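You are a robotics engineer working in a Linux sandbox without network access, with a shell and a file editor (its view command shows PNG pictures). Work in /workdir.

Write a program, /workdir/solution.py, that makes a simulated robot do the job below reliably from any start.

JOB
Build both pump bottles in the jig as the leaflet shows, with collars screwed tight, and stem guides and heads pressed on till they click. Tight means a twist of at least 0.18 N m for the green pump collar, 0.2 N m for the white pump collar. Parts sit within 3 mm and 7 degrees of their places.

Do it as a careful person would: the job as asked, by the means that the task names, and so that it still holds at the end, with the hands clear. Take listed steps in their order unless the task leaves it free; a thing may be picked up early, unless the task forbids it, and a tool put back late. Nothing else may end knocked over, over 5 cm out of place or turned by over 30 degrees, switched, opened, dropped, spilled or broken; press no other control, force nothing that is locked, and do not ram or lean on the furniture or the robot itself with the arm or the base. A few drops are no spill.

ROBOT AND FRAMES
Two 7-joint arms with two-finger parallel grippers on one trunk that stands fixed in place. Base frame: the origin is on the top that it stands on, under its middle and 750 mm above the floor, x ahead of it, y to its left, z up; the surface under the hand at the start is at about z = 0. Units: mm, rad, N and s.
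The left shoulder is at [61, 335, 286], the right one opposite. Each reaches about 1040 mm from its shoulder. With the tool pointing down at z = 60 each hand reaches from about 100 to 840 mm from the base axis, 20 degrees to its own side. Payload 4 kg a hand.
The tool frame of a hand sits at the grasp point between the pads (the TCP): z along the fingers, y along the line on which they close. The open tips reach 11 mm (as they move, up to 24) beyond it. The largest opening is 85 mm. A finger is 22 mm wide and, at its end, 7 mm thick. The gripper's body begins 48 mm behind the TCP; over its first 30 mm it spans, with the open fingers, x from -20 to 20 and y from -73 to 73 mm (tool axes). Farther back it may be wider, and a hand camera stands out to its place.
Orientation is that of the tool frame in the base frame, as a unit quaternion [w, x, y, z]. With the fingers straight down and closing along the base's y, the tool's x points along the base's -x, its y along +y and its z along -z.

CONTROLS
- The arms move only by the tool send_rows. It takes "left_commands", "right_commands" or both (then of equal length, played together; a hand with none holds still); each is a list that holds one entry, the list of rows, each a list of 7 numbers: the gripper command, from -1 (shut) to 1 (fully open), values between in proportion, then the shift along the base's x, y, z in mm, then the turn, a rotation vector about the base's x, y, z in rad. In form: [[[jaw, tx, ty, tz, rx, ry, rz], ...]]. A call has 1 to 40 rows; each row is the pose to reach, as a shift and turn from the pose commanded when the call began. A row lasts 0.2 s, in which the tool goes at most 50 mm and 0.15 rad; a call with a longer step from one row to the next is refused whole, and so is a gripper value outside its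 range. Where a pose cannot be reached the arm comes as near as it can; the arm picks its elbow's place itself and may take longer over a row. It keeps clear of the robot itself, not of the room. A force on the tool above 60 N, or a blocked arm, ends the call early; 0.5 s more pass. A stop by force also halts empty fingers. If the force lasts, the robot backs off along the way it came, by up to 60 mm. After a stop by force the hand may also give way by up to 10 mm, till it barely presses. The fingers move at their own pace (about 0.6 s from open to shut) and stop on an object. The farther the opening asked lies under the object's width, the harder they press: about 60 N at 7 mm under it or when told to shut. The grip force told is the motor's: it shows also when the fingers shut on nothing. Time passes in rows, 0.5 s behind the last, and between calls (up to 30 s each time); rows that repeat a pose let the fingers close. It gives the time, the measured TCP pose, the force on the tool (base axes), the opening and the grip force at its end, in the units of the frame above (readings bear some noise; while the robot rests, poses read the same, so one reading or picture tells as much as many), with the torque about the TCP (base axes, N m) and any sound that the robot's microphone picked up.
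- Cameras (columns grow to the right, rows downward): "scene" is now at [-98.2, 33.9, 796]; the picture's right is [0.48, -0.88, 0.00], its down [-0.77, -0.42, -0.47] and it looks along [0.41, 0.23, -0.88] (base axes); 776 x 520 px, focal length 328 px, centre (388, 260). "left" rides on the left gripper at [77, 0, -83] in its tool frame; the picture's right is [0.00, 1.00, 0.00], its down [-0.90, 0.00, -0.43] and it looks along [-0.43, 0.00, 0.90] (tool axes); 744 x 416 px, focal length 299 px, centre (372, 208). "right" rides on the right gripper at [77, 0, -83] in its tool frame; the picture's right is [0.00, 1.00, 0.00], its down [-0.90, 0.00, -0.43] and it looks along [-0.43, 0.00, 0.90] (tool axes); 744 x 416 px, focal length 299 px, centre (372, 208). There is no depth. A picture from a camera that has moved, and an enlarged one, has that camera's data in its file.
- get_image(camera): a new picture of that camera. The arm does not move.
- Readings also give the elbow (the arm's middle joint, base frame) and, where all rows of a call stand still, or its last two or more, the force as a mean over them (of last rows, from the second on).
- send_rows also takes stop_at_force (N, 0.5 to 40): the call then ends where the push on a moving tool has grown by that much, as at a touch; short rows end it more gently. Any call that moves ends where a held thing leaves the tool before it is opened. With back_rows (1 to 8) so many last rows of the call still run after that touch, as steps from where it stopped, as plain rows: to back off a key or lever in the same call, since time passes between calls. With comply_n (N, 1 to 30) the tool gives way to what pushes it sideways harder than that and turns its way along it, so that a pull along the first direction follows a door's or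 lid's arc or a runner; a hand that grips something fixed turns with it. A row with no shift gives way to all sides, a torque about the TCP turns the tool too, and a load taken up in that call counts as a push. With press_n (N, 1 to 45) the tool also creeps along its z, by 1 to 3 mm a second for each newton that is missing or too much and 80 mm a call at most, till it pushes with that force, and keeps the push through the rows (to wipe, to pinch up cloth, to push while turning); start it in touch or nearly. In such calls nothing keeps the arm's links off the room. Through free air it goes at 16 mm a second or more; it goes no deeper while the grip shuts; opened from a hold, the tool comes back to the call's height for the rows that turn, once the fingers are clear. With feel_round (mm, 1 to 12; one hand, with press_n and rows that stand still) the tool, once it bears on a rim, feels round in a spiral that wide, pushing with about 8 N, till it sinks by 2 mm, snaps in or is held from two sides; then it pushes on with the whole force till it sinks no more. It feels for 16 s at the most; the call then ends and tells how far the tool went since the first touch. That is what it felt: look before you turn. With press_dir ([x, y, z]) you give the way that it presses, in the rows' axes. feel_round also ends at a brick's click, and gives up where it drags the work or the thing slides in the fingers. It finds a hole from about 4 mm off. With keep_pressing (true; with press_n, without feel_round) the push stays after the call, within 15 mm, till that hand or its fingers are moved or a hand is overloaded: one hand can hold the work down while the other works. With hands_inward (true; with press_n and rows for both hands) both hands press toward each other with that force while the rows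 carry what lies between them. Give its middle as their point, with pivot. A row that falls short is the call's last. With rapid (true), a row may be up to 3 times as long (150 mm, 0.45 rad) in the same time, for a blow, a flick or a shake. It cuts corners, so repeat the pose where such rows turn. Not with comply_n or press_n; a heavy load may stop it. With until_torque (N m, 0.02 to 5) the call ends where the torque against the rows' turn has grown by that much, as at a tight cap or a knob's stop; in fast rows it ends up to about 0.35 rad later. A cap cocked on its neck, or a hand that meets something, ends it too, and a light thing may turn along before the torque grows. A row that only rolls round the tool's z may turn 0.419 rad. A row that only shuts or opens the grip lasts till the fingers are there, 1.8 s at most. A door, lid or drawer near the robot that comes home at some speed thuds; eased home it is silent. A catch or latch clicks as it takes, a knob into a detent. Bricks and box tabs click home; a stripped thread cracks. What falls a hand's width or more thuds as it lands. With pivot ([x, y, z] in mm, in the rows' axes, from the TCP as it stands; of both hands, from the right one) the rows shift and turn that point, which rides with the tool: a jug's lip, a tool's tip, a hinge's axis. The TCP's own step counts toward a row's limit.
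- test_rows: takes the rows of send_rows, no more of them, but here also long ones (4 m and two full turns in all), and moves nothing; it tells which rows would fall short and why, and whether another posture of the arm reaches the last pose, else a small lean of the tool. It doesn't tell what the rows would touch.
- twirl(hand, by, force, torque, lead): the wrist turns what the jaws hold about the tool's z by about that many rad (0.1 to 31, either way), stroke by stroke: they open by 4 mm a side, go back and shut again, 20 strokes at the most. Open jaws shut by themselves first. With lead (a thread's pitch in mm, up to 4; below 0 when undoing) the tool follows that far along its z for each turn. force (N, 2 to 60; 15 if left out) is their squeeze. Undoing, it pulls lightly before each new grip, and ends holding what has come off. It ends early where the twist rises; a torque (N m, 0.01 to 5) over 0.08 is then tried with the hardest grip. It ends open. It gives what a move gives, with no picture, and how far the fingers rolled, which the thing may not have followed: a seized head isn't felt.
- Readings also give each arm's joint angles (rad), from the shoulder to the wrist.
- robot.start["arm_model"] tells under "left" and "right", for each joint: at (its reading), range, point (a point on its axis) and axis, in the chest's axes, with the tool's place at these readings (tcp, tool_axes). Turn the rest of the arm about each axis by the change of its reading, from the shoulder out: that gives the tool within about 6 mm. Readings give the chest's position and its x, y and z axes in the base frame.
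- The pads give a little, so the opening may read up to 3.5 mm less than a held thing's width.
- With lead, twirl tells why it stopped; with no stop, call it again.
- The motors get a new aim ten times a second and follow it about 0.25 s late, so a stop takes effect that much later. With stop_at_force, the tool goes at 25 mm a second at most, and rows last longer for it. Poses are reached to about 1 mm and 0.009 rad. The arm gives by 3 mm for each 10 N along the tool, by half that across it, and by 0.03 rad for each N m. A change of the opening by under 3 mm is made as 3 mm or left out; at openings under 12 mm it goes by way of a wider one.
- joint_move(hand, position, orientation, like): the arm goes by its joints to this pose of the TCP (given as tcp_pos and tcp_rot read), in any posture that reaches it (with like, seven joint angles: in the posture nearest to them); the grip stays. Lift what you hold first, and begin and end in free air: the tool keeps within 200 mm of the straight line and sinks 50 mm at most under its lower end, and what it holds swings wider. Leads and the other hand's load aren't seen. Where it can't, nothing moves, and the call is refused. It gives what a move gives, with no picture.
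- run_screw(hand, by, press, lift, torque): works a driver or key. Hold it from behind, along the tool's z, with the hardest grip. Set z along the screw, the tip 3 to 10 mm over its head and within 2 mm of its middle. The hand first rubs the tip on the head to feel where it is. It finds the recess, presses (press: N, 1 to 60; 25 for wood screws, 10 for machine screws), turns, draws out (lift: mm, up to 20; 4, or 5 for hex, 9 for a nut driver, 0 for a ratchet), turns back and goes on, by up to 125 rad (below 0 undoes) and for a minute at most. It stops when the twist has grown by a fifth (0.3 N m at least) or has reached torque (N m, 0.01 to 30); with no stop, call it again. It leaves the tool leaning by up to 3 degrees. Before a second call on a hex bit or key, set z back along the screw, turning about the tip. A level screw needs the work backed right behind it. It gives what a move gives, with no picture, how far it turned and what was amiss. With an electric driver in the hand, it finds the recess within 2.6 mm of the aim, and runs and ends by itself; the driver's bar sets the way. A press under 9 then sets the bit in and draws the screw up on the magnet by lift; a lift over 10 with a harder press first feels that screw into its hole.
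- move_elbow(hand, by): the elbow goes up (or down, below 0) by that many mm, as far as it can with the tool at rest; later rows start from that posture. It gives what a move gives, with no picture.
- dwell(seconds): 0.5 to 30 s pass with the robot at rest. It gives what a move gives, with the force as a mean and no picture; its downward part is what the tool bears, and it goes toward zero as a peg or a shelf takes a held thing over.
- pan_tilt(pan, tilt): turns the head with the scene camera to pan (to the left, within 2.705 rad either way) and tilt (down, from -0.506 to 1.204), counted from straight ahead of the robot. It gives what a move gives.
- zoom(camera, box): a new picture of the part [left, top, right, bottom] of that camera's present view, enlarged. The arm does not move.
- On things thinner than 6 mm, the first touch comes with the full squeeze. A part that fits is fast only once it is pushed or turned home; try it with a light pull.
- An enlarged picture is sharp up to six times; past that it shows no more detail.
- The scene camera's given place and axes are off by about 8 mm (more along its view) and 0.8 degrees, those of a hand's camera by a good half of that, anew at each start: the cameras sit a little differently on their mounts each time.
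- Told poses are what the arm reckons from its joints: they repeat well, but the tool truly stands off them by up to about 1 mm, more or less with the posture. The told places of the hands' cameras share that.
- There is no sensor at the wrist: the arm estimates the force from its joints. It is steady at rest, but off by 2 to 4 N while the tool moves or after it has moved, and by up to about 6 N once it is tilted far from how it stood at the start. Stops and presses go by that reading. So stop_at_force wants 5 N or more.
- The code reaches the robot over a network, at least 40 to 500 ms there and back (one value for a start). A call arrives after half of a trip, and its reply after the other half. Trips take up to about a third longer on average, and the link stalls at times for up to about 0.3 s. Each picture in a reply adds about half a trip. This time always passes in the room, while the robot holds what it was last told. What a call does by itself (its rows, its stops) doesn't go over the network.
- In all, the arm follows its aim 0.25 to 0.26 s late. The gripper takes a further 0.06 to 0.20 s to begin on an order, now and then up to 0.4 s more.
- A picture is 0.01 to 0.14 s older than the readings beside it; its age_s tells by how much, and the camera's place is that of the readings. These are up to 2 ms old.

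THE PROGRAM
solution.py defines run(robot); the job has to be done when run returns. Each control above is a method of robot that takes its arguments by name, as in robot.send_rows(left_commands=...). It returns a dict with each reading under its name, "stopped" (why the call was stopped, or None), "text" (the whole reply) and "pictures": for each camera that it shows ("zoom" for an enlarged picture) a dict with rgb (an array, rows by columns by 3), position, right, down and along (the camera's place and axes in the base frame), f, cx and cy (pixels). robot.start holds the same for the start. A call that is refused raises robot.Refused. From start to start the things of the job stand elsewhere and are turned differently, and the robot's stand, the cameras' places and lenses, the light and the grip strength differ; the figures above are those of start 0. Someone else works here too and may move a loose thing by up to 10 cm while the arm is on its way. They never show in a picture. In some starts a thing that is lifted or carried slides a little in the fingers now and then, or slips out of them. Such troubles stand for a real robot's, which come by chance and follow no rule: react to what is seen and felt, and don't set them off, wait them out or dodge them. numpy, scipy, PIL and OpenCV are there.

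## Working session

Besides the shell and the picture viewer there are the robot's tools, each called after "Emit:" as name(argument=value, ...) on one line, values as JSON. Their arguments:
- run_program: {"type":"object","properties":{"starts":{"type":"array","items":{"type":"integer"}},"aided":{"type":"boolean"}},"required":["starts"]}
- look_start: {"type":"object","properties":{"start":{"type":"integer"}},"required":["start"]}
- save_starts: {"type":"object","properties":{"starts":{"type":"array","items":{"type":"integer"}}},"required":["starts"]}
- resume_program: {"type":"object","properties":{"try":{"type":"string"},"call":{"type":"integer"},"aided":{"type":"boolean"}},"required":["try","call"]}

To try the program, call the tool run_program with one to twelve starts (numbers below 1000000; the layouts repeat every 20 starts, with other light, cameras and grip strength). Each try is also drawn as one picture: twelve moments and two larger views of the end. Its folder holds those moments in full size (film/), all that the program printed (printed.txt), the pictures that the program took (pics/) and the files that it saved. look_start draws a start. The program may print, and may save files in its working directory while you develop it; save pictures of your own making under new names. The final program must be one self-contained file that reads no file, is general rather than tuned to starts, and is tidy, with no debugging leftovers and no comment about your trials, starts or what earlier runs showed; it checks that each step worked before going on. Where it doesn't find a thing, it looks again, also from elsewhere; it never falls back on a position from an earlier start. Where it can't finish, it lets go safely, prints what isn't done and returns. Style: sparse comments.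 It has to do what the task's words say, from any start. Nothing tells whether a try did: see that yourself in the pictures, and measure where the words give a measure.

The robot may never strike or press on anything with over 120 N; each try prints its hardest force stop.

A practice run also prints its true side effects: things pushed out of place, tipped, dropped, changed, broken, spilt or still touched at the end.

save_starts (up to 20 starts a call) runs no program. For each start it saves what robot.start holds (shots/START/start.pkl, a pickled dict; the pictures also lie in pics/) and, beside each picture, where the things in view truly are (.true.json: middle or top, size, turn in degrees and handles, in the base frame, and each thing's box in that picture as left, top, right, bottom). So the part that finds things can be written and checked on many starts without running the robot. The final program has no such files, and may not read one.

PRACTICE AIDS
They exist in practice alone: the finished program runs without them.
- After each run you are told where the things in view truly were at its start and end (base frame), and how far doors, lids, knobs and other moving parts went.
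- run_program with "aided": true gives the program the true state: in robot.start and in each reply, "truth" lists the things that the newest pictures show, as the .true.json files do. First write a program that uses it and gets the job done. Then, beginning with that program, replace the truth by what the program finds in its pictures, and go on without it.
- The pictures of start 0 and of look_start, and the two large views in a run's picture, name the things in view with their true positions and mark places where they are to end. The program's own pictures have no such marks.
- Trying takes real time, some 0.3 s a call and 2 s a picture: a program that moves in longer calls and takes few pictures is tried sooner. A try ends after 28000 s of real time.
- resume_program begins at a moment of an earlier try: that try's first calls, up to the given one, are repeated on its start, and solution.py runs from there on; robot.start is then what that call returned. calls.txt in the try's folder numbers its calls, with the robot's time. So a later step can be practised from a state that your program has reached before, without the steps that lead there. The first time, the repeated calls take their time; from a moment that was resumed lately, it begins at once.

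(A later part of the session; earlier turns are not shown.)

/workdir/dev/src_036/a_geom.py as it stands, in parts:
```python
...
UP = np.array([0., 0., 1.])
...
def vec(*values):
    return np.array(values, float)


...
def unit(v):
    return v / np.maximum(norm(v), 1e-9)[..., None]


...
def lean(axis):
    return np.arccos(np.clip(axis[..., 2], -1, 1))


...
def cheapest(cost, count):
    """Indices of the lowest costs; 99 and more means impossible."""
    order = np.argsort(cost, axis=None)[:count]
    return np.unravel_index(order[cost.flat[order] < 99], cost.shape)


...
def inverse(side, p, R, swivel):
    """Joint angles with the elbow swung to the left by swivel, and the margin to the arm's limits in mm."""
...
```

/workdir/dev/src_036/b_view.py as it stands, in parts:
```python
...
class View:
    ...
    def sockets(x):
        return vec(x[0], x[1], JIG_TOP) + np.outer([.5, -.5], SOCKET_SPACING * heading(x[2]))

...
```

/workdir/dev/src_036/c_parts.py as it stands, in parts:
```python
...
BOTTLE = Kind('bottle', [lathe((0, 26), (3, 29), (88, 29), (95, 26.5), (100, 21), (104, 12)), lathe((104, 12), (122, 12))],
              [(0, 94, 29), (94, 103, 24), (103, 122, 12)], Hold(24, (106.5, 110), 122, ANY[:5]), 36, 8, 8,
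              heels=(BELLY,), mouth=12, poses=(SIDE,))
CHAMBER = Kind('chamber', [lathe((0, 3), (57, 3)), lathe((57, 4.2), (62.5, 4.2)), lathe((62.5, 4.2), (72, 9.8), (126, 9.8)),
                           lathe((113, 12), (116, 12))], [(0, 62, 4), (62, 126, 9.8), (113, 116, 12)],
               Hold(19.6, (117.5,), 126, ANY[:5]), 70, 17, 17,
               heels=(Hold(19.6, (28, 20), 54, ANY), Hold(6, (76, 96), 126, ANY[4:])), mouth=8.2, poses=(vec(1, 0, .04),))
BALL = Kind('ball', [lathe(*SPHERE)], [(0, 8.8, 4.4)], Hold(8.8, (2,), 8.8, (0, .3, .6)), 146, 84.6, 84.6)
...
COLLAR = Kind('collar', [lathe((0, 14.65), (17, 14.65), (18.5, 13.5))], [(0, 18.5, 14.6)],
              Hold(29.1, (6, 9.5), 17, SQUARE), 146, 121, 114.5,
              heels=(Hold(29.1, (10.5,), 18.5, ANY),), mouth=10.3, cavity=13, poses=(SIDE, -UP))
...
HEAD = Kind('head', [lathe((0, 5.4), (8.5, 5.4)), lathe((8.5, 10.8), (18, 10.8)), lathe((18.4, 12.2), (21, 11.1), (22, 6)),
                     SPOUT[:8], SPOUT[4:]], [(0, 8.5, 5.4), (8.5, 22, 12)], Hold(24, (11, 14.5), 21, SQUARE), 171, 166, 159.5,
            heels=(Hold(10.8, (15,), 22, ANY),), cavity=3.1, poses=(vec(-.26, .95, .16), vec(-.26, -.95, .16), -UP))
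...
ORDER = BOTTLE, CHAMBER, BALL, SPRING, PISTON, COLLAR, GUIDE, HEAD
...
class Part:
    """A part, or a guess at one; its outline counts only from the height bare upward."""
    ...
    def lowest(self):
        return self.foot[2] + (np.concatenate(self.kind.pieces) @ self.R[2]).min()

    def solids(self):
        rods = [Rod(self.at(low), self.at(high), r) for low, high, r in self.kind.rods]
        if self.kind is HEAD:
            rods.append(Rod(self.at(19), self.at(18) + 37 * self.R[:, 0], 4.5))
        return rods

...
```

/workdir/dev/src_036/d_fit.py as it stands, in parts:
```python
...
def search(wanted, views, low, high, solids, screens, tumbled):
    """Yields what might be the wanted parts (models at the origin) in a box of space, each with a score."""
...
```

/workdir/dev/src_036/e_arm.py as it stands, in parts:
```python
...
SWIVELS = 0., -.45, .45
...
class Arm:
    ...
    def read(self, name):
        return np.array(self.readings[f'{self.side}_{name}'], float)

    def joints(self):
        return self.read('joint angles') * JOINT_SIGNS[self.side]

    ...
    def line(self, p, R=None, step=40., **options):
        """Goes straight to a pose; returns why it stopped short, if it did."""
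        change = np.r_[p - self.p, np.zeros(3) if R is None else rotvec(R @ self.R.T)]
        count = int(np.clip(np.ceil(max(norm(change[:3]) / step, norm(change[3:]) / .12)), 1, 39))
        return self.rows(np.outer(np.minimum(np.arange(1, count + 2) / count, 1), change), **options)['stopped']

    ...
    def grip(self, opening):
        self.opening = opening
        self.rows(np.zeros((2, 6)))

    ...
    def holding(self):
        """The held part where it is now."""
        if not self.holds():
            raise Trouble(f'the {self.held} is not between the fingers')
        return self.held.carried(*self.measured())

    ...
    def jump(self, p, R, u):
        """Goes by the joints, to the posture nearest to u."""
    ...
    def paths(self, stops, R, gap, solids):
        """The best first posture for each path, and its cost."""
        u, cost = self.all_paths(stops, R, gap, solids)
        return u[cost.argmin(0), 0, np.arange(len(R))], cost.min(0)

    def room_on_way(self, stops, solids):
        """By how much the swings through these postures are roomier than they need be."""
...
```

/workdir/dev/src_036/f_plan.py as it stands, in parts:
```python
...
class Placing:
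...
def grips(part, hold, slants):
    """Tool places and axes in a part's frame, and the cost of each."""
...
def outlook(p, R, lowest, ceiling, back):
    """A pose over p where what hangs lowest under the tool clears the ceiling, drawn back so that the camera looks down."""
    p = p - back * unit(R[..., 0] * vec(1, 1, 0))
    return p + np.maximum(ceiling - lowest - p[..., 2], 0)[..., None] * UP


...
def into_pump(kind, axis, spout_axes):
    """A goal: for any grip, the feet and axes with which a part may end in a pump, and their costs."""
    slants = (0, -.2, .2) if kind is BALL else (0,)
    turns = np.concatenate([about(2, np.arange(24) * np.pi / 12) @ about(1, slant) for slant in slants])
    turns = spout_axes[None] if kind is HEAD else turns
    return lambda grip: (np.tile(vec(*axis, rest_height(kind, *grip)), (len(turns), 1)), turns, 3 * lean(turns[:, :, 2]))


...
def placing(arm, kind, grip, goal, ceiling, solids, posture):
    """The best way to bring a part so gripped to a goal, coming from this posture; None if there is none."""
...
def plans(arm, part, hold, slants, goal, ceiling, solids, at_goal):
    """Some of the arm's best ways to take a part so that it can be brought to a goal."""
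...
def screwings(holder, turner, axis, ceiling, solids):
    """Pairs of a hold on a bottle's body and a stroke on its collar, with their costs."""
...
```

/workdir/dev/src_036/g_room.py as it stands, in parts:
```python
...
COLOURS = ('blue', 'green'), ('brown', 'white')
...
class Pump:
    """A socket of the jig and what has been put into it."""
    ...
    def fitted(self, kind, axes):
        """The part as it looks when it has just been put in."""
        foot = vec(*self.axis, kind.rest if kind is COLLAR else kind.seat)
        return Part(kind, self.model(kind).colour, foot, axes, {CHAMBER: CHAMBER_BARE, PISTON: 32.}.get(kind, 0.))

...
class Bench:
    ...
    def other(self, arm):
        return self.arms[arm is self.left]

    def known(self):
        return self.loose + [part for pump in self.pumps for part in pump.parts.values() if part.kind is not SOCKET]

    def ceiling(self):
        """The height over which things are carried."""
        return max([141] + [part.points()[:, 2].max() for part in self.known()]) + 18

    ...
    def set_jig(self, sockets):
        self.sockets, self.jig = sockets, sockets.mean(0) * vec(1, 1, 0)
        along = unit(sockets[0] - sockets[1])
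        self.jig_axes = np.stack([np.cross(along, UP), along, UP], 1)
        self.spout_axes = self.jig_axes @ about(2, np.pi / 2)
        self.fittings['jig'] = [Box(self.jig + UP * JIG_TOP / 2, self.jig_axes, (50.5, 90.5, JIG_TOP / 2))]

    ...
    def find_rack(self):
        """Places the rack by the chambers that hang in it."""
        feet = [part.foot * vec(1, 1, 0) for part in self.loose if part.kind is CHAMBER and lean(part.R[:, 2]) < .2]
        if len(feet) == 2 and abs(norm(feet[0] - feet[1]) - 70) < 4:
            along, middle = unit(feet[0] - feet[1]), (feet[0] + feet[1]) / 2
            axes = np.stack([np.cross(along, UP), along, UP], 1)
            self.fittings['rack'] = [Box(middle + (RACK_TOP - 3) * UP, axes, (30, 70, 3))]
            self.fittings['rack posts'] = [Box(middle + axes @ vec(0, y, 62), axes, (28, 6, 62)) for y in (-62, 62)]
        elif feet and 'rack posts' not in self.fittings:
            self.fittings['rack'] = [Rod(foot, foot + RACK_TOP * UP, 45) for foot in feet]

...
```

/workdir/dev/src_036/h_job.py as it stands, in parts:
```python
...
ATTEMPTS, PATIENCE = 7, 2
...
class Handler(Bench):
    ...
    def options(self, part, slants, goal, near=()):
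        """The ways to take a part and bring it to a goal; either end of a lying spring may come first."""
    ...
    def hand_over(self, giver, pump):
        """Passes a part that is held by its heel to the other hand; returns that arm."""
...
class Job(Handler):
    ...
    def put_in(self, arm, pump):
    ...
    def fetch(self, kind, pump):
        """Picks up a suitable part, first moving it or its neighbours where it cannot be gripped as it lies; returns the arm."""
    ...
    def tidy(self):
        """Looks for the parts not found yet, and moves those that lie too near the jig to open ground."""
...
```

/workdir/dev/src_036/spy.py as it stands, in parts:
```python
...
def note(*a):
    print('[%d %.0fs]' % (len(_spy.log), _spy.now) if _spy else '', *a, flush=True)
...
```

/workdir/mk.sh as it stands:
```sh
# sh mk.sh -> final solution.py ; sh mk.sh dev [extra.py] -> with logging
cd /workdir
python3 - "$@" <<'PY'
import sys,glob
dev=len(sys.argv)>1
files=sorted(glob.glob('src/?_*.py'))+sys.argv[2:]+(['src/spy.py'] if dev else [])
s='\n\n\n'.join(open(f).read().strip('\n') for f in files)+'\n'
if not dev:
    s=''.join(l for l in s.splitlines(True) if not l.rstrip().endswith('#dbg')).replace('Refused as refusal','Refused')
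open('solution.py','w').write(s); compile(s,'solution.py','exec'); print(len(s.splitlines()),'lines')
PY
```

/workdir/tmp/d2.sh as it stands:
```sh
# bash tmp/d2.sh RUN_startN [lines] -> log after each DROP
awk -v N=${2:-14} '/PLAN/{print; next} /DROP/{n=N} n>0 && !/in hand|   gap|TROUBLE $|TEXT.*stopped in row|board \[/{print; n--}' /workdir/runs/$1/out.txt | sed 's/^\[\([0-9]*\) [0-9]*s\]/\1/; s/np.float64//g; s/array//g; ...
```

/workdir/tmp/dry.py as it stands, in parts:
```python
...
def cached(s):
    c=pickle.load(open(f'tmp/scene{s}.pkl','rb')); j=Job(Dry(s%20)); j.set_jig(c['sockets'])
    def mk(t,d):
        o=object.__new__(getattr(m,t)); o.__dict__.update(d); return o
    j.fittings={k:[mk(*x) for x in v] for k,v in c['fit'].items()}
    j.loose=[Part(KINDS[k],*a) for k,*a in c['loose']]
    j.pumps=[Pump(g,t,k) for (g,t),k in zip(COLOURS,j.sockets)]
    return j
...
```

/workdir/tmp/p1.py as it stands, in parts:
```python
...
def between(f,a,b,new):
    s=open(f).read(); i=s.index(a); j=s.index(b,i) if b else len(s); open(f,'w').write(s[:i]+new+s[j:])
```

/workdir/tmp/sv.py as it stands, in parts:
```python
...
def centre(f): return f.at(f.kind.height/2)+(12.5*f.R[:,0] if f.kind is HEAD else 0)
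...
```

```bash
cd /workdir && cat > tmp/d11.py <<'E'
from tmp.d5 import *
j=cached(100); j.__class__=DJ; j.o=[]
print(j.sockets.round())
for kind in ORDER:
  pump=j.pumps[0]; step=ORDER.index(kind)
  for p in j.pumps: p.parts.update({k:p.fitted(k,j.spout_axes) for k in ORDER[:step]})
  j.loose=[p for p in j.loose if ORDER.index(p.kind)>step]
  gp,gR,c=grips(Part(kind,'green'),kind.hold,[0]); i=c.argmin(); grip=gp[i],gR[i]
  feet,turns,cost=into_pump(kind,pump.axis,j.spout_axes)(grip)
  p,R=feet+turns@grip[0],turns@grip[1]; below=lowest(R,(np.concatenate(kind.pieces)-grip[0])@grip[1]); ceiling=j.ceiling(); solids=j.solids(None,pump.parts.values())
  print(kind.name)
  for arm in j.arms:
    for back in (45,20,0):
      u,reach=arm.paths(np.stack([outlook(p,R,below,ceiling,back),outlook(p,R,below,ceiling-12,0),p]),R,kind.width+10,solids)
      k=reach.argmin()
      if reach[k]<99: print('  ',arm.side,back,reach[k].round(1),R[k,:2,0].round(1))
E
python3 -m tmp.d11; grep -h "fell short" runs/03[0-6]*/out.txt | wc -l; grep -l "fell short" runs/02[8]*/out.txt runs/03[0-6]*/out.txt
```

```text
[[177. 297.  32.]
 [178. 203.  32.]]
bottle
   right 45 16.7 [ 1.  -0.3]
   right 20 4.0 [0.7 0.7]
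   right 0 1.0 [ 0.5 -0.9]
chamber
   right 45 7.2 [0.7 0.7]
   right 20 4.0 [0.7 0.7]
   right 0 1.5 [ 0.5 -0.9]
ball
   left 45 2.8 [-0.5  0.8]
   left 20 2.8 [-0.5  0.8]
   left 0 0.3 [ 0.9 -0.3]
   right 45 1.2 [0. 1.]
   right 20 1.2 [0. 1.]
   right 0 0.0 [ 0.5 -0.8]
spring
   right 45 7.3 [-0.7 -0.7]
   right 20 7.2 [-0.7 -0.7]
   right 0 0.9 [0.9 0.5]
piston
   right 45 7.9 [-0.7 -0.7]
   right 20 7.2 [-0.7 -0.7]
   right 0 0.9 [0.9 0.5]
collar
   right 45 7.9 [-0.7 -0.7]
   right 20 7.2 [-0.7 -0.7]
   right 0 0.9 [ 0.5 -0.9]
guide
   right 45 7.8 [-0.7 -0.7]
   right 20 7.2 [-0.7 -0.7]
   right 0 0.9 [ 0.5 -0.9]
head
9
runs/032_start265/out.txt
runs/035_start412/out.txt
runs/036_start500/out.txt
```

```bash
cd /workdir && python3 - <<'E'
import pickle,numpy as np,glob,re,collections
for f in sorted(glob.glob('runs/03[0456]_*/log.pkl')+glob.glob('runs/028_*/log.pkl')):
    L=pickle.load(open(f,'rb')); out=[]; ref=0
    for i,(n,k,r) in enumerate(L):
        if isinstance(r,str): ref+=1; continue
        for l in r.get('text','').split('\n'):
            if 'out of reach' in l:
                side=l.split()[0]
                out.append((i,side[0],np.round(r[side+'_tcp_pos']).astype(int).tolist(),re.sub(r'.*\(row \d+: ','',l)[:70]))
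    if out: print(f[5:-8],'refused',ref,len(out),*out[:3],sep='\n    ')
E
```

```text
035_start412
    refused
    0
    9
    (273, 'r', [179, 298, 170], 'the arm would meet the other arm; short by 4.0 mm and 0.0 rad)')
    (274, 'r', [180, 299, 161], "the arm would meet the robot's body; short by 1.0 mm and 0.035 rad)")
    (278, 'r', [177, 297, 170], 'the arm would meet the other arm; short by 4.0 mm and 0.0 rad)')
036_start500
    refused
    6
    6
    (265, 'r', [177, 297, 172], 'the arm would meet the other arm; short by 3.0 mm and 0.0 rad)')
    (266, 'r', [177, 298, 160], "the arm would meet the robot's body; short by 1.0 mm and 0.052 rad)")
    (267, 'r', [177, 298, 160], 'the arm would meet the other arm; short by 3.0 mm and 0.0 rad)')
```

```bash
cd /workdir && python3 - <<'E'
from tmp.p1 import *
between('src/f_plan.py',"    first = outlook(p, R, below, ceiling, 45)\n","\n\n\ndef plans(","""    ways = []
    for back, aside in ((45, 0), (15, -45), (15, 45)):
        first = outlook(p + aside * unit(R[:, :, 1] * vec(1, 1, 0)), R, below, ceiling, back)
        u, reach = arm.paths(np.stack([first, outlook(p, R, below, ceiling - 12, 0), p]), R, kind.width + 10, solids)
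        total = cost + reach + .15 * abs(u - posture).max(1) + abs(aside) / 25
        ways += [Placing(total[j], (first[j], R[j], u[j]), feet[j], turns[j]) for j in cheapest(total, 1)[0]]
        if reach.min() < 3:
            break
    return min(ways, key=lambda way: way.cost, default=None)""")
E
sed -n '/^def placing/,/^def plans/p' src/f_plan.py; sh mk.sh dev; export OMP_NUM_THREADS=1 OPENBLAS_NUM_THREADS=1; (timeout 570 python3 -m tmp.dry 100 132 105 > tmp/d9a.txt 2>&1 & timeout 570 python3 -m tmp.dry 217 143 219 > tmp/d9b.txt 2>&1; wait); cat tmp/d9a.txt tmp/d9b.txt
```

```text
def placing(arm, kind, grip, goal, ceiling, solids, posture):
    """The best way to bring a part so gripped to a goal, coming from this posture; None if there is none."""
    feet, turns, cost = goal(grip)
    p, R = feet + turns @ grip[0], turns @ grip[1]
    below = lowest(R, (np.concatenate(kind.pieces) - grip[0]) @ grip[1])
    ways = []
    for back, aside in ((45, 0), (15, -45), (15, 45)):
        first = outlook(p + aside * unit(R[:, :, 1] * vec(1, 1, 0)), R, below, ceiling, back)
        u, reach = arm.paths(np.stack([first, outlook(p, R, below, ceiling - 12, 0), p]), R, kind.width + 10, solids)
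        total = cost + reach + .15 * abs(u - posture).max(1) + abs(aside) / 25
        ways += [Placing(total[j], (first[j], R[j], u[j]), feet[j], turns[j]) for j in cheapest(total, 1)[0]]
        if reach.min() < 3:
            break
    return min(ways, key=lambda way: way.cost, default=None)


def plans(arm, part, hold, slants, goal, ceiling, solids, at_goal):
2414 lines
100 tidied 11 | boR 2.4 s0.3 | boR 2.0 s0.8 | chR 2.0 s0.5 | chR 2.7 s0.8 | baR 3.9 s0.0 | baR 3.2 s0.0 | spR 3.0 s0.0 | spR 0.2 s0.0 | piR 3.5 s0.0 | piR 0.5 s0.0 | coR 3.6 s0.0 | coR 0.3 s0.0 | guR 4.0 s0.0 | guR 2.1 s0.2 | heR 2.7 s0.2 | heR 0.3 s0.0 117
132 tidied 16 | boR 2.4 s0.5 | boL 1.8 s0.3 | chR 2.6 s0.5 | chR 2.7 s0.8 | baR 3.8 s0.0 | baR 3.2 s0.0 | spR 2.9 s0.0 | spR 5.3 s1.3 | piL 3.6 s0.3 | piR 0.8 s0.0 | coR 3.0 s0.2 | coR 0.3 s0.0 | guR 3.8 s0.2 | guR 1.0 s0.0 | heR 5.5 s0.2 | heR 1.2 s0.0 ASIDE[378. -70.] | heR 0.9 s0.2 106
105 tidied 9 | boR 2.4 s0.8 | boR 1.3 s0.5 | chR 1.5 s0.3 | chL 1.4 s0.0 | baL 3.2 s0.0 | baL 3.3 s0.0 | spL 0.3 s0.0 | spL 0.3 s0.0 | piL 0.3 s0.0 | piL 0.1 s0.0 | coL 1.5 s0.2 | coL 0.6 s0.0 | guL 1.1 s0.0 | guL 1.0 s0.0 | heL 0.9 s0.0 | heL 0.5 s0.0 119
217 coR 2.3 s0.0 ASIDE[438. 210.] | tidied 3 | boR 1.2 s0.5 | boL 1.0 s0.0 | chL 1.1 s0.0 | chL 0.9 s0.0 | baL 3.6 s0.0 | baR 3.8 s0.0 | spR 0.2 s0.0 | spR 0.2 s0.0 | piR 0.2 s0.0 | piR 0.2 s0.0 | coR 0.4 s0.0 | coR 0.2 s0.0 | guR 1.0 s0.0 | guR 0.9 s0.0 | heR 0.5 s0.0 | heR 0.3 s0.0 99
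143 tidied 6 | boL 1.6 s0.3 | boL 1.0 s0.2 | chL 3.1 s0.0 | chL 2.0 s0.0 | baR 4.5 s0.0 | baR 3.3 s0.0 | spR 0.9 s0.3 | spL 6.3 s1.1 | piR 1.4 s0.3 | piR 0.3 s0.0 | coL 1.6 s0.2 | coL 0.9 s0.2 | guR 2.2 s0.2 | guR 1.0 s0.0 | heL 2.0 s0.0 | heL 1.3 s0.0 85
219 tidied 10 | boL 1.5 s0.3 | boL 0.7 s0.0 | !!the left arm finds no free way 22
```

```bash
cd /workdir && cat tmp/sim.py | head -50; cp -r src /tmp/src_new; cp dev/src_036/f_plan.py src/f_plan.py; sh mk.sh dev; cp /tmp/src_new/f_plan.py src/f_plan.py; export OMP_NUM_THREADS=1; timeout 300 python3 -m tmp.dry 219; sh mk.sh dev
```

```text
"""kinematic dry run of dev/s1 on the saved starts (no pictures)"""
from tmp.rp import *
import tmp.rp as m
class Dry:
    class Refused(Exception): pass
    def __init__(s,i):
        s.start=pickle.load(open(f'shots/{i}/start.pkl','rb')); s.log=[]; s.t=0; s.n=0; s.s=dict(s.start)
    def joint_move(s,hand,position,orientation,like):
        u=vec(*like)*JOINT_SIGNS[hand]; s.t+=1+2*abs(vec(*like)-s.s[hand+'_joint angles']).max(); s.n+=1
        r={hand+'_tcp_pos':position,hand+'_tcp_rot':orientation,hand+'_joint angles':like,hand+'_elbow':forward(hand,u)[2],'stopped':None}; s.s.update(r); return r
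if __name__=='__main__':
  m.note=lambda *a:None
  for i in range(20):
    r=Dry(i); b=Bench(r); b.find_jig(); o=[]
    try:
      for arm,c,d in ((b.right,vec(50,-195,15),290),(b.left,vec(50,185,80),330)):
        b.make_way(arm); roll=np.pi/2 if arm is b.left else -np.pi/2
        for way,shift in ((1,-115),(1,55),(-1,55),(-1,-115)):
            arm.vantage(b.jig+vec(0,shift,32),235,UP,[way*roll],b.solids(arm)); C=arm.R@arm.mount; o.append('%d/%d'%(np.degrees(np.arctan2(C[1,0],C[0,0])),np.degrees(lean(-C[:,2]))))
        o.append('|')
        for az in np.radians([-45,45,135,-135]):
            arm.vantage(b.jig+c,d,unit(UP+.55*heading(az)),[0,np.pi],b.solids(arm)); e=arm.p+arm.R@CAMERA_PLACE-b.jig-c; o.append('(%d,%d)'%tuple(e[:2]))
    except Trouble as e: o.append(str(e))
    print(i,r.n,int(r.t),' '.join(o))
2410 lines
219 tidied 13 | boL 1.5 s0.3 | boL 0.7 s0.0 | !!the left arm finds no free way 26
2414 lines
```

```bash
cd /workdir && cat > tmp/d11.py <<'E'
from tmp.dry import *
import traceback
m.note=lambda *a:None
j=cached(219); j.__class__=DJ; j.o=[]
print([(str(p),p.foot.round()) for p in j.loose if p.kind in (BOTTLE,CHAMBER)], j.jig.round())
for k,v in j.fittings.items():
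    if k in('rack','wall','leaflet','rack posts'): print(k,[(type(s).__name__,s.centre.round(),getattr(s,'half',None)) for s in v])
try:
  for kind in ORDER[:2]:
    for pump in j.pumps:
        a=j.fetch(kind,pump); j.put_in(a,pump); print(a.side,a.p.round(),a.joints().round(2))
except Trouble:
    traceback.print_exc()
    tb=sys.exc_info()[2]
    while tb.tb_next: tb=tb.tb_next
    v=tb.tb_frame.f_locals; a=v['arm']; print(v['p'].round(),v['u'].round(2),a.joints().round(2),a.gap,a.held)
    for name,S in list(j.fittings.items())+[('fixed',j.fixed),('other',j.other(a).solids())]+[(str(p),p.solids()) for p in j.known()]:
        r=a.room_on_way([a.joints(),v['u']],S)
        if r<5: print(name,round(r,1))
E
python3 -m tmp.d11 2>&1 | cut -c1-260
```

```text
Traceback (most recent call last):
  File "/workdir/tmp/d11.py", line 11, in <module>
    a=j.fetch(kind,pump); j.put_in(a,pump); print(a.side,a.p.round(),a.joints().round(2))
                          ~~~~~~~~^^^^^^^^
  File "/workdir/tmp/dry.py", line 33, in put_in
    k=a.held.kind; j.bring(a,[into_pump(k,pump.axis,j.spout_axes)],pump.parts.values()); a.held=None; pump.parts[k]=pump.fitted(k,j.spout_axes)
                   ~~~~~~~^^^^^^^^^^^^^^^^^^^^^^^^^^^^^^^^^^^^^^^^^^^^^^^^^^^^^^^^^^^^^
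  File "/workdir/src/h_job.py", line 141, in bring
    self.go(arm, *way.start)
    ~~~~~~~^^^^^^^^^^^^^^^^^
  File "/workdir/src/h_job.py", line 20, in go
    raise Trouble(f'the {arm.side} arm finds no free way')
tmp.rp.Trouble: the left arm finds no free way
[('chamber', array([390., 478.,  15.])), ('chamber', array([382., 408.,  15.])), ('brown bottle', array([233., 507.,   6.])), ('blue bottle', array([237., 424.,   6.]))] [278. 250.   0.]
wall [('Box', array([274., 805.,   0.]), array([ 200., 1500., 1500.]))]
leaflet [('Box', array([ 849.,  260., -108.]), array([300., 900., 310.]))]
rack [('Box', array([386., 443., 125.]), array([30., 70.,  3.]))]
rack posts [('Box', array([378., 382.,  62.]), array([28.,  6., 62.])), ('Box', array([394., 505.,  62.]), array([28.,  6., 62.]))]
left [303. 253. 290.] [-0.47  0.06  0.    1.89  0.14  1.41 -2.6 ]
[300. 164. 289.] [-0.6  -0.01 -0.    1.93 -0.    1.22 -2.7 ] [ 0.51  0.1  -0.    2.18  0.    0.87 -2.1 ] 24.0 brown bottle
rack -37.9
rack posts -35.9
chamber -10.6
blue bottle 4.3
```

```bash
cd /workdir && python3 - <<'E'
import pickle,glob,numpy as np,json
for i in range(20):
    import glob
    f=glob.glob(f'runs/0*_start*/out.txt')
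import re,collections
D=collections.defaultdict(list)
for f in glob.glob('runs/0[23]*_start*/out.txt'):
    s=int(re.search(r'start(\d+)',f).group(1))
    m=re.search(r'fit \[\s*([\d.]+)\s+([\d.]+)\s+([\d.]+)\s+([\d.]+)',open(f).read())
    if m: D[s%20].append([(float(m.group(1))+float(m.group(3)))/2,(float(m.group(2))+float(m.group(4)))/2])
for k in sorted(D): print(k,np.round(np.median(D[k],0)),end='; ')
E
cat > tmp/d12.py <<'E'
from tmp.dry import *
m.note=lambda *a:None
class SJ(DJ):
    def take(j,options):
        plan=min(options,key=lambda p:p.cost); a=DJ.take(j,[plan]); part=plan.part
        p,R=part.foot+part.R@plan.grip[0]+(j.ceiling()-part.lowest())*UP,part.R@plan.grip[1]
        U=[inverse(a.side,p[None],R[None],s)[0][0] for s in SWIVELS]; a.jump(p,R,min(U,key=lambda u:abs(u-plan.start[2]).sum()))
        return a
def go(s,dx,dy):
    j=cached(s); j.__class__=SJ; j.o=[]; t=time.time(); d=vec(dx,dy,0)
    for v in j.fittings.values():
        for q in v:
            for k in ('centre','a','b','start','end'):
                if k in q.__dict__: setattr(q,k,getattr(q,k)+d)
    for p in j.loose: p.foot=p.foot+d
    j.set_jig(j.sockets+d); j.pumps=[Pump(g,t,k) for (g,t),k in zip(COLOURS,j.sockets)]; j.hunt=lambda *a:None
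    try:
        j.tidy()
        for kind in ORDER:
            for pump in j.pumps:
                a=j.fetch(kind,pump); j.put_in(j.hand_over(a,pump) if a.hold in kind.heels else a,pump)
                if kind is COLLAR:
                    solids=j.solids(None,pump.parts.values())
                    o=[q for arm in j.arms for q in screwings(arm,j.other(arm),pump.axis,j.ceiling(),solids)]
                    j.o.append('SCREW %.1f %.1f'%min((q[0],q[5]) for q in o) if o else 'NOSCREW')
    except (Trouble,Hopeless) as e: j.o.append('!!'+str(e))
    print(s,j.jig[:2].round(),' | '.join(j.o),round(time.time()-t),flush=True)
for a in sys.argv[1:]: go(*map(int,a.split(',')))
E
grep -n "class Rod" -A14 src/a_geom.py
```

```text
0 [178. 250.]; 1 [278. 250.]; 2 [278. 250.]; 3 [228. 300.]; 4 [278. 250.]; 5 [228. 150.]; 6 [278. 250.]; 7 [228. 250.]; 8 [278. 250.]; 9 [278. 250.]; 10 [278. 300.]; 11 [279. 250.]; 12 [178. 250.]; 13 [277. 251.]; 14 [278. 250.]; 15 [278. 250.]; 16 [278. 250.]; 17 [278. 250.]; 18 [278. 250.]; 19 [278. 250.]; 99:class Rod:
100-    """A cylinder from a to b, grown all round by pad."""
101-
102-    def __init__(self, a, b, radius, pad=0.):
103-        self.centre, self.axis, self.half = (a + b) / 2, unit(b - a), norm(b - a) / 2
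104-        self.radius, self.pad = radius, pad
105-        self.size = np.hypot(self.half, radius) + pad
106-
107-    def distance(self, X):
108-        d = X - self.centre
109-        along = d @ self.axis
110-        across = np.sqrt(np.maximum((d * d).sum(-1) - along ** 2, 0))
111-        return outside(np.stack([across - self.radius, abs(along) - self.half], -1)) - self.pad
112-
113-
```

```bash
cd /workdir && export OMP_NUM_THREADS=1 OPENBLAS_NUM_THREADS=1; (python3 -m tmp.d12 100,0,50 132,0,-50 105,-50,0 111,0,-100 143,0,50 100,0,100 217,50,0 > tmp/d9a.txt 2>&1 & python3 -m tmp.d12 143,-50,0 105,0,-50 219,100,0 150,0,50 218,-100,-50 216,50,-100 105,0,-150 > tmp/d9b.txt 2>&1; wait); cat tmp/d9a.txt tmp/d9b.txt
```

```text
Still running in the background as job /tmp/bash_jobs.1000/dfcb8053f6e4 (pid 15554).
```

```bash
cd /workdir && cat tmp/d9a.txt tmp/d9b.txt | sed -E 's/ s[0-9]\.[0-9]//g'
```

```text
100 [177. 300.] boR 1.9 | boR 2.0 | chR 2.6 | chL 2.9 | baR 4.7 | baR 3.3 | spL 3.5 | spR 0.9 | piL 3.6 | piR 0.9 | coR 5.0 | SCREW 7.3 0.6 | coR 0.5 | SCREW 5.4 0.8 | guR 5.5 | guR 2.6 | heR 1.0 ASIDE[357. -20.] | heR 1.5 ASIDE[357. -20.] | heR 1.5 ASIDE[357. -20.] | heR 1.5 ASIDE[357. -20.] | heR 1.5 ASIDE[357. -20.] | !!the green head cannot be gripped 148
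132 [178. 200.] boR 1.7 | boL 1.6 | chL 1.9 | chL 1.4 | baR 3.9 | baR 3.9 | spR 0.2 | spR 5.3 | piR 0.2 | piR 0.3 | coR 1.1 | SCREW 5.0 0.8 | coR 0.3 | SCREW 3.0 0.8 | guR 1.8 | guR 1.2 | heR 2.4 | heR 1.2 ASIDE[338. 160.] | heR 0.3 126
105 [178. 150.] !!the blue bottle cannot be gripped 23
111 [278. 150.] coL 2.6 ASIDE[438. 130.] | guL 2.7 ASIDE[ 358. -190.] | boL 1.0 | boL 0.3 | chL 0.9 | chL 0.8 | baL 3.2 | baL 3.1 | spL 0.2 | spL 4.1 | piL 0.2 | piL 0.2 | coL 2.4n | SCREW 2.9 1.0 | coL 0.2 | SCREW 2.3 1.0 | guL 2.1 ASIDE[ 278. -170.] | guL 1.0 | guL 1.6 | heL 0.7 | heL 0.4 122
143 [228. 350.] boL 1.5 | boL 1.0 | chL 2.2 | chL 3.0 | baR 4.6 | baR 3.3 | spR 0.8 | spL 6.3 | piL 0.7 | piR 0.9 | coL 1.6 | SCREW 4.2 0.8 | coR 0.9 | SCREW 4.3 1.0 | guL 2.2 | guR 1.6 | heL 2.3 | heL 1.4 98
100 [177. 350.] boR 2.1 | boR 3.3 | chR 2.7 | chL 4.7 | baR 5.1 | baR 4.8 | spR 1.6 | spL 3.4 | piL 1.2 | piR 2.0 | coR 3.2 | SCREW 5.0 0.6 | coR 4.6 | NOSCREW | guL 3.6 | guR 4.6 | heL 2.2 | heR 3.7 111
217 [328. 250.] coL 2.1 ASIDE[488. 210.] | boL 0.3 | boL 0.2 | chL 0.8 | chL 0.7 | baL 3.3 | baL 3.5 | spL 0.2 | spL 0.1 | piL 0.1 | piL 0.2 | coL 0.3 | SCREW 2.5 1.0 | coL 0.2 | SCREW 2.4 1.0 | guL 0.9 | guL 0.9 | heL 0.5 | heL 0.4 104
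143 [178. 300.] boR 1.9 | boR 2.0 | chR 2.6 | chL 2.9 | baR 4.7 | baR 3.3 | spL 3.5 | spL 5.7 | piL 2.8 | piR 0.9 | coR 4.9 | SCREW 7.5 0.6 | coR 0.5 | SCREW 5.4 0.8 | guL 5.2 | guR 1.7 | heL 11.8 | heR 1.6 117
105 [228. 100.] boR 2.4 | boR 0.8 | chR 1.3 | chL 1.4 | baL 3.2 | baL 3.3 | spL 0.2 | spL 0.4 | piL 0.1 | piL 0.1 | coL 1.3 | SCREW 2.3 1.4 | coL 0.6 | SCREW 1.8 1.4 | guL 1.0 | guL 1.0 | heL 0.7 | heL 0.4 150
219 [378. 250.] boL 0.8 | boL 0.2 | chL 0.6 | chL 0.7 | baL 3.2 | baL 3.2 | spL 0.2 | spL 0.2 | piL 0.1 | piL 0.1 | coL 0.2 | SCREW 2.7 1.2 | coL 0.2 | SCREW 2.3 1.0 | guL 0.9 | guL 1.1 | heL 0.5 | heL 0.5 138
150 [278. 350.] SHOVEr 2.0 [-95.   0.] y1.0 | boL 1.1 | boL 0.5 | chL 1.0 | chL 1.1 | baL 4.1 | baR 3.9 | spL 1.5 | spL 3.8 | piL 0.2 | piR 6.8 | coL 1.1 | SCREW 3.6 1.2 | coL 1.3 ASIDE[318.  10.] | coL 0.5 | SCREW 2.7 0.8 | guL 1.1 | guL 1.8 ASIDE[378.  10.] | guL 1.3 | heL 0.6 | heL 3.2 127
218 [178. 200.] boL 3.6 | boL 1.6 | chL 1.9 | chL 1.4 | baR 3.9 | baR 3.8 | spR 0.2 | spR 1.2 | piR 0.3 | piR 0.2 | coR 0.3 | SCREW 4.3 0.8 | coR 0.2 | SCREW 1.9 1.2 | guR 2.3 ASIDE[ 198. -120.] | guR 1.8 | guR 1.0 | heR 0.5 | heR 0.4 115
216 [329. 149.] guL 2.5 ASIDE[489. 109.] | boL 1.2 | boL 0.2 | chL 0.7 | chL 0.8 | baL 3.1 | baL 3.2 | spL 0.2 | spL 0.2 | piL 0.1 | piL 0.2 | coL 0.4 | SCREW 2.5 1.0 | coL 1.9 | SCREW 1.8 1.2 | guL 0.9 | guL 1.1 | heL 0.4 | heL 0.7 108
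Traceback (most recent call last):
  File "/workdir/tmp/d12.py", line 28, in <module>
    for a in sys.argv[1:]: go(*map(int,a.split(',')))
                           ~~^^^^^^^^^^^^^^^^^^^^^^^^
  File "/workdir/tmp/d12.py", line 21, in go
    a=j.fetch(kind,pump); j.put_in(j.hand_over(a,pump) if a.hold in kind.heels else a,pump)
  File "/workdir/src/h_job.py", line 450, in fetch
    return self.take(options)
           ~~~~~~~~~^^^^^^^^^
  File "/workdir/tmp/d12.py", line 5, in take
    plan=min(options,key=lambda p:p.cost); a=DJ.take(j,[plan]); part=plan.part
                                             ~~~~~~~^^^^^^^^^^
  File "/workdir/tmp/dry.py", line 14, in take
    plan=min(options,key=lambda p:p.cost); a=plan.arm; j.make_way(a); j.go(a,*plan.start); j.forget(plan.part,True)
                                                       ~~~~~~~~~~^^^
  File "/workdir/src/g_room.py", line 68, in make_way
    self.other(arm).park(self.solids(self.other(arm)))
    ~~~~~~~~~~~~~~~~~~~~^^^^^^^^^^^^^^^^^^^^^^^^^^^^^^
  File "/workdir/src/e_arm.py", line 248, in park
    self.line(self.p + 80 * UP * (self.p[2] < 400))
    ~~~~~~~~~^^^^^^^^^^^^^^^^^^^^^^^^^^^^^^^^^^^^^^
  File "/workdir/src/e_arm.py", line 59, in line
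    return self.rows(np.outer(np.minimum(np.arange(1, count + 2) / count, 1), change), **options)['stopped']
           ~~~~~~~~~^^^^^^^^^^^^^^^^^^^^^^^^^^^^^^^^^^^^^^^^^^^^^^^^^^^^^^^^^^^^^^^^^^^^^^^^^^^^^
  File "/workdir/src/e_arm.py", line 48, in rows
    reply = self.call('send_rows', **{self.side + '_commands': [[[jaw, *map(float, s)] for s in steps]]}, **options)
  File "/workdir/src/e_arm.py", line 41, in call
    reply = getattr(self.robot, control)(**arguments)
            ~~~~~~~^^^^^^^^^^^^^^^^^^^^^
AttributeError: 'Dry' object has no attribute 'send_rows'
```

```bash
cd /workdir && cat > tmp/d13.py <<'E'
from tmp.dry import *
m.note=lambda *a:None
for dy in (0,50,100):
    j=cached(100); d=vec(0,dy,0)
    for v in j.fittings.values():
        for q in v: q.centre=q.centre+d
    j.set_jig(j.sockets+d); j.pumps=[Pump(g,t,k) for (g,t),k in zip(COLOURS,j.sockets)]; j.loose=[]
    for p in j.pumps: p.parts.update({k:p.fitted(k,j.spout_axes) for k in ORDER[:-1]})
    for pump in j.pumps:
      for slant in (0,.2,.4):
        gp,gR,c=grips(Part(HEAD,'green'),HEAD.hold,[slant]); o=[]
        for arm in j.arms:
            best=[]
            for i in range(len(c)):
                w=placing(arm,HEAD,(gp[i],gR[i]),into_pump(HEAD,pump.axis,j.spout_axes),j.ceiling(),j.solids(None,pump.parts.values()),arm.joints())
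                if w: best.append((round(w.cost+c[i],1),(w.start[1][:,2]).round(1).tolist(),(w.start[1][:2,0]).round(0).tolist()))
            o.append((arm.side,min(best,default=None)))
        print(pump.axis.round(),slant,o)
E
python3 -m tmp.d13 | sed 's/np.float64//g'
```

```text
[177. 297.] 0 [('left', None), ('right', None)]
[177. 297.] 0.2 [('left', ((2.7), [-0.0, 0.2, -1.0], [-0.0, 1.0])), ('right', ((2.4), [-0.0, 0.2, -1.0], [-0.0, 1.0]))]
[177. 297.] 0.4 [('left', ((1.8), [-0.0, 0.4, -0.9], [-0.0, 1.0])), ('right', ((1.6), [-0.0, 0.4, -0.9], [-0.0, 1.0]))]
[178. 203.] 0 [('left', ((0.7), [0.0, 0.0, -1.0], [-0.0, 1.0])), ('right', ((0.5), [0.0, 0.0, -1.0], [-0.0, 1.0]))]
[178. 203.] 0.2 [('left', ((1.3), [-0.0, 0.2, -1.0], [-0.0, 1.0])), ('right', ((1.0), [-0.0, 0.2, -1.0], [-0.0, 1.0]))]
[178. 203.] 0.4 [('left', ((1.7), [-0.0, 0.4, -0.9], [0.0, -1.0])), ('right', ((1.5), [-0.0, 0.4, -0.9], [-0.0, 1.0]))]
[177. 347.] 0 [('left', None), ('right', None)]
[177. 347.] 0.2 [('left', None), ('right', None)]
[177. 347.] 0.4 [('left', ((3.5), [0.0, -0.4, -0.9], [0.0, -1.0])), ('right', None)]
[178. 253.] 0 [('left', ((1.0), [0.0, 0.0, -1.0], [-0.0, 1.0])), ('right', ((0.5), [0.0, 0.0, -1.0], [-0.0, 1.0]))]
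[178. 253.] 0.2 [('left', ((1.2), [-0.0, 0.2, -1.0], [-0.0, 1.0])), ('right', ((1.1), [-0.0, 0.2, -1.0], [-0.0, 1.0]))]
[178. 253.] 0.4 [('left', ((2.2), [-0.0, 0.4, -0.9], [0.0, -1.0])), ('right', ((1.6), [-0.0, 0.4, -0.9], [-0.0, 1.0]))]
[177. 397.] 0 [('left', ((2.0), [0.0, 0.0, -1.0], [0.0, -1.0])), ('right', None)]
[177. 397.] 0.2 [('left', ((1.9), [0.0, -0.2, -1.0], [0.0, -1.0])), ('right', ((4.4), [-0.0, 0.2, -1.0], [-0.0, 1.0]))]
[177. 397.] 0.4 [('left', ((2.9), [0.0, -0.4, -0.9], [0.0, -1.0])), ('right', None)]
[178. 303.] 0 [('left', None), ('right', None)]
[178. 303.] 0.2 [('left', ((3.3), [-0.0, 0.2, -1.0], [-0.0, 1.0])), ('right', ((2.9), [-0.0, 0.2, -1.0], [-0.0, 1.0]))]
[178. 303.] 0.4 [('left', ((2.1), [-0.0, 0.4, -0.9], [-0.0, 1.0])), ('right', ((1.9), [-0.0, 0.4, -0.9], [-0.0, 1.0]))]
```

```bash
cd /workdir && cat dev/drop4.py; cat tmp/tb.sh; for r in 032 033; do for d in runs/${r}_*; do grep -H -E "DROP.*ball" $d/out.txt | cut -c1-140; done; done | head -30
```

```text
class Job(Job):
    plan = None

    def put_in(self, arm, pump):
        if self.plan is None:
            self.rng = rng = np.random.default_rng(int(abs(self.left.correction).sum() * 1000))
            kinds = [BALL] * (rng.random() < .4) + list(rng.choice([k for k in ORDER if k is not BALL], 2, replace=False))
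            self.plan = {(k, int(rng.integers(2))) for k in kinds}
            note('PLAN', sorted((ORDER.index(k), k.name, i) for k, i in self.plan))
        kind, rng = arm.held.kind, self.rng
        key = kind, self.pumps.index(pump)
        if key in self.plan:
            self.plan.discard(key)
            toward = (vec(*pump.axis, 0) - arm.p) * vec(1, 1, 0)
            if rng.random() < .7:
                arm.line(arm.p + rng.uniform(.1, .8) * toward)
            else:
                arm.line(arm.p - rng.uniform(0, 1) * min(arm.holding().lowest() - 45, 120) * UP * (kind not in (BOTTLE, CHAMBER)))
            note('DROP', arm.held, arm.holding().foot, arm.holding().R[:, 2])
            arm.grip(kind.width + 10)
            arm.holding()
        super().put_in(arm, pump)


PATIENCE = 0
for d in runs/$1_*; do echo "== ${d##*start} $(grep -h 'Stopped' $d/out.txt)"; grep -h "let drop" $d/out.txt; grep -B1 -h TROUBLE $d/out.txt | grep -v "TROUBLE\|^--" | cut -c1-110 | uniq -c; done
runs/032_start260/out.txt:[141 361s] DROP ball [156.43 157.87 160.4 ] [ 0. -0.  1.]
runs/032_start261/out.txt:[336 754s] DROP ball [266.52 167.02 160.7 ] [-0. -0.  1.]
runs/032_start262/out.txt:[246 589s] DROP ball [252.52  85.61  63.2 ] [ 0. -0.  1.]
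runs/032_start264/out.txt:[210 474s] DROP ball [253.35  85.72 133.8 ] [-0. -0.  1.]
runs/032_start266/out.txt:[164 360s] DROP ball [269.19 202.04 160.6 ] [-0. -0.  1.]
runs/032_start267/out.txt:[165 360s] DROP ball [211.93  94.2  161.  ] [0. 0. 1.]
runs/032_start268/out.txt:[270 734s] DROP ball [262.83 137.03 160.6 ] [-0. -0.  1.]
runs/032_start269/out.txt:[176 372s] DROP ball [261.92 130.04 161.  ] [ 0. -0.  1.]
runs/032_start271/out.txt:[410 874s] DROP ball [265.98 117.09 161.  ] [0. 0. 1.]
runs/033_start275/out.txt:[157 374s] DROP ball [259.72 116.08 160.2 ] [-0. -0.  1.]
runs/033_start279/out.txt:[134 318s] DROP ball [264.84 169.04 161.2 ] [-0. -0.  1.]
```

```bash
cd /workdir && cat > dev/drop5.py <<'E'
class Job(Job):
    plan = None

    def put_in(self, arm, pump):
        if self.plan is None:
            self.rng = np.random.default_rng(int(abs(self.left.correction).sum() * 1000))
            self.plan = {(BALL, 0), (BALL, 1)}
        kind, rng = arm.held.kind, self.rng
        key = kind, self.pumps.index(pump)
        if key in self.plan:
            self.plan.discard(key)
            toward = (vec(*pump.axis, 0) - arm.p) * vec(1, 1, 0)
            if rng.random() < .5:
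                arm.line(arm.p + rng.uniform(.1, .8) * toward)
            else:
                arm.line(arm.p - rng.uniform(0, 60) * UP + np.r_[rng.normal(size=2), 0])
            note('DROP', arm.held, arm.holding().foot)
            arm.grip(kind.width + 10)
            arm.holding()
        super().put_in(arm, pump)

    def persist(self, step, *arguments, attempts=ATTEMPTS):
        if not arguments or arguments[0] is not BALL:
            return super().persist(step, *arguments, attempts=attempts)
        try:
            done = super().persist(step, *arguments, attempts=attempts)
        except Hopeless as e:
            print(e); done = False
        note('BALLDONE' if done else 'BALLLOST')
        if not done:
            self.loose = [p for p in self.loose if p.kind is not BALL or p.foot[2] > 10]
            arguments[1].parts[BALL] = arguments[1].fitted(BALL, self.spout_axes); self.fallen.discard(BALL)
        return True

    def ways_in(self, part, pump):
        if part.kind is HEAD and lean(part.R[:, 2]) < .1:
            steep = list(self.options(part, (.4,), into_pump(part.kind, pump.axis, self.spout_axes), pump.parts.values()))
            if any(plan.cost < 8 for plan in steep):
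                return steep
        return super().ways_in(part, pump)
E
sh mk.sh dev dev/drop5.py; cp -r src dev/src_037
```

```text
2456 lines
```

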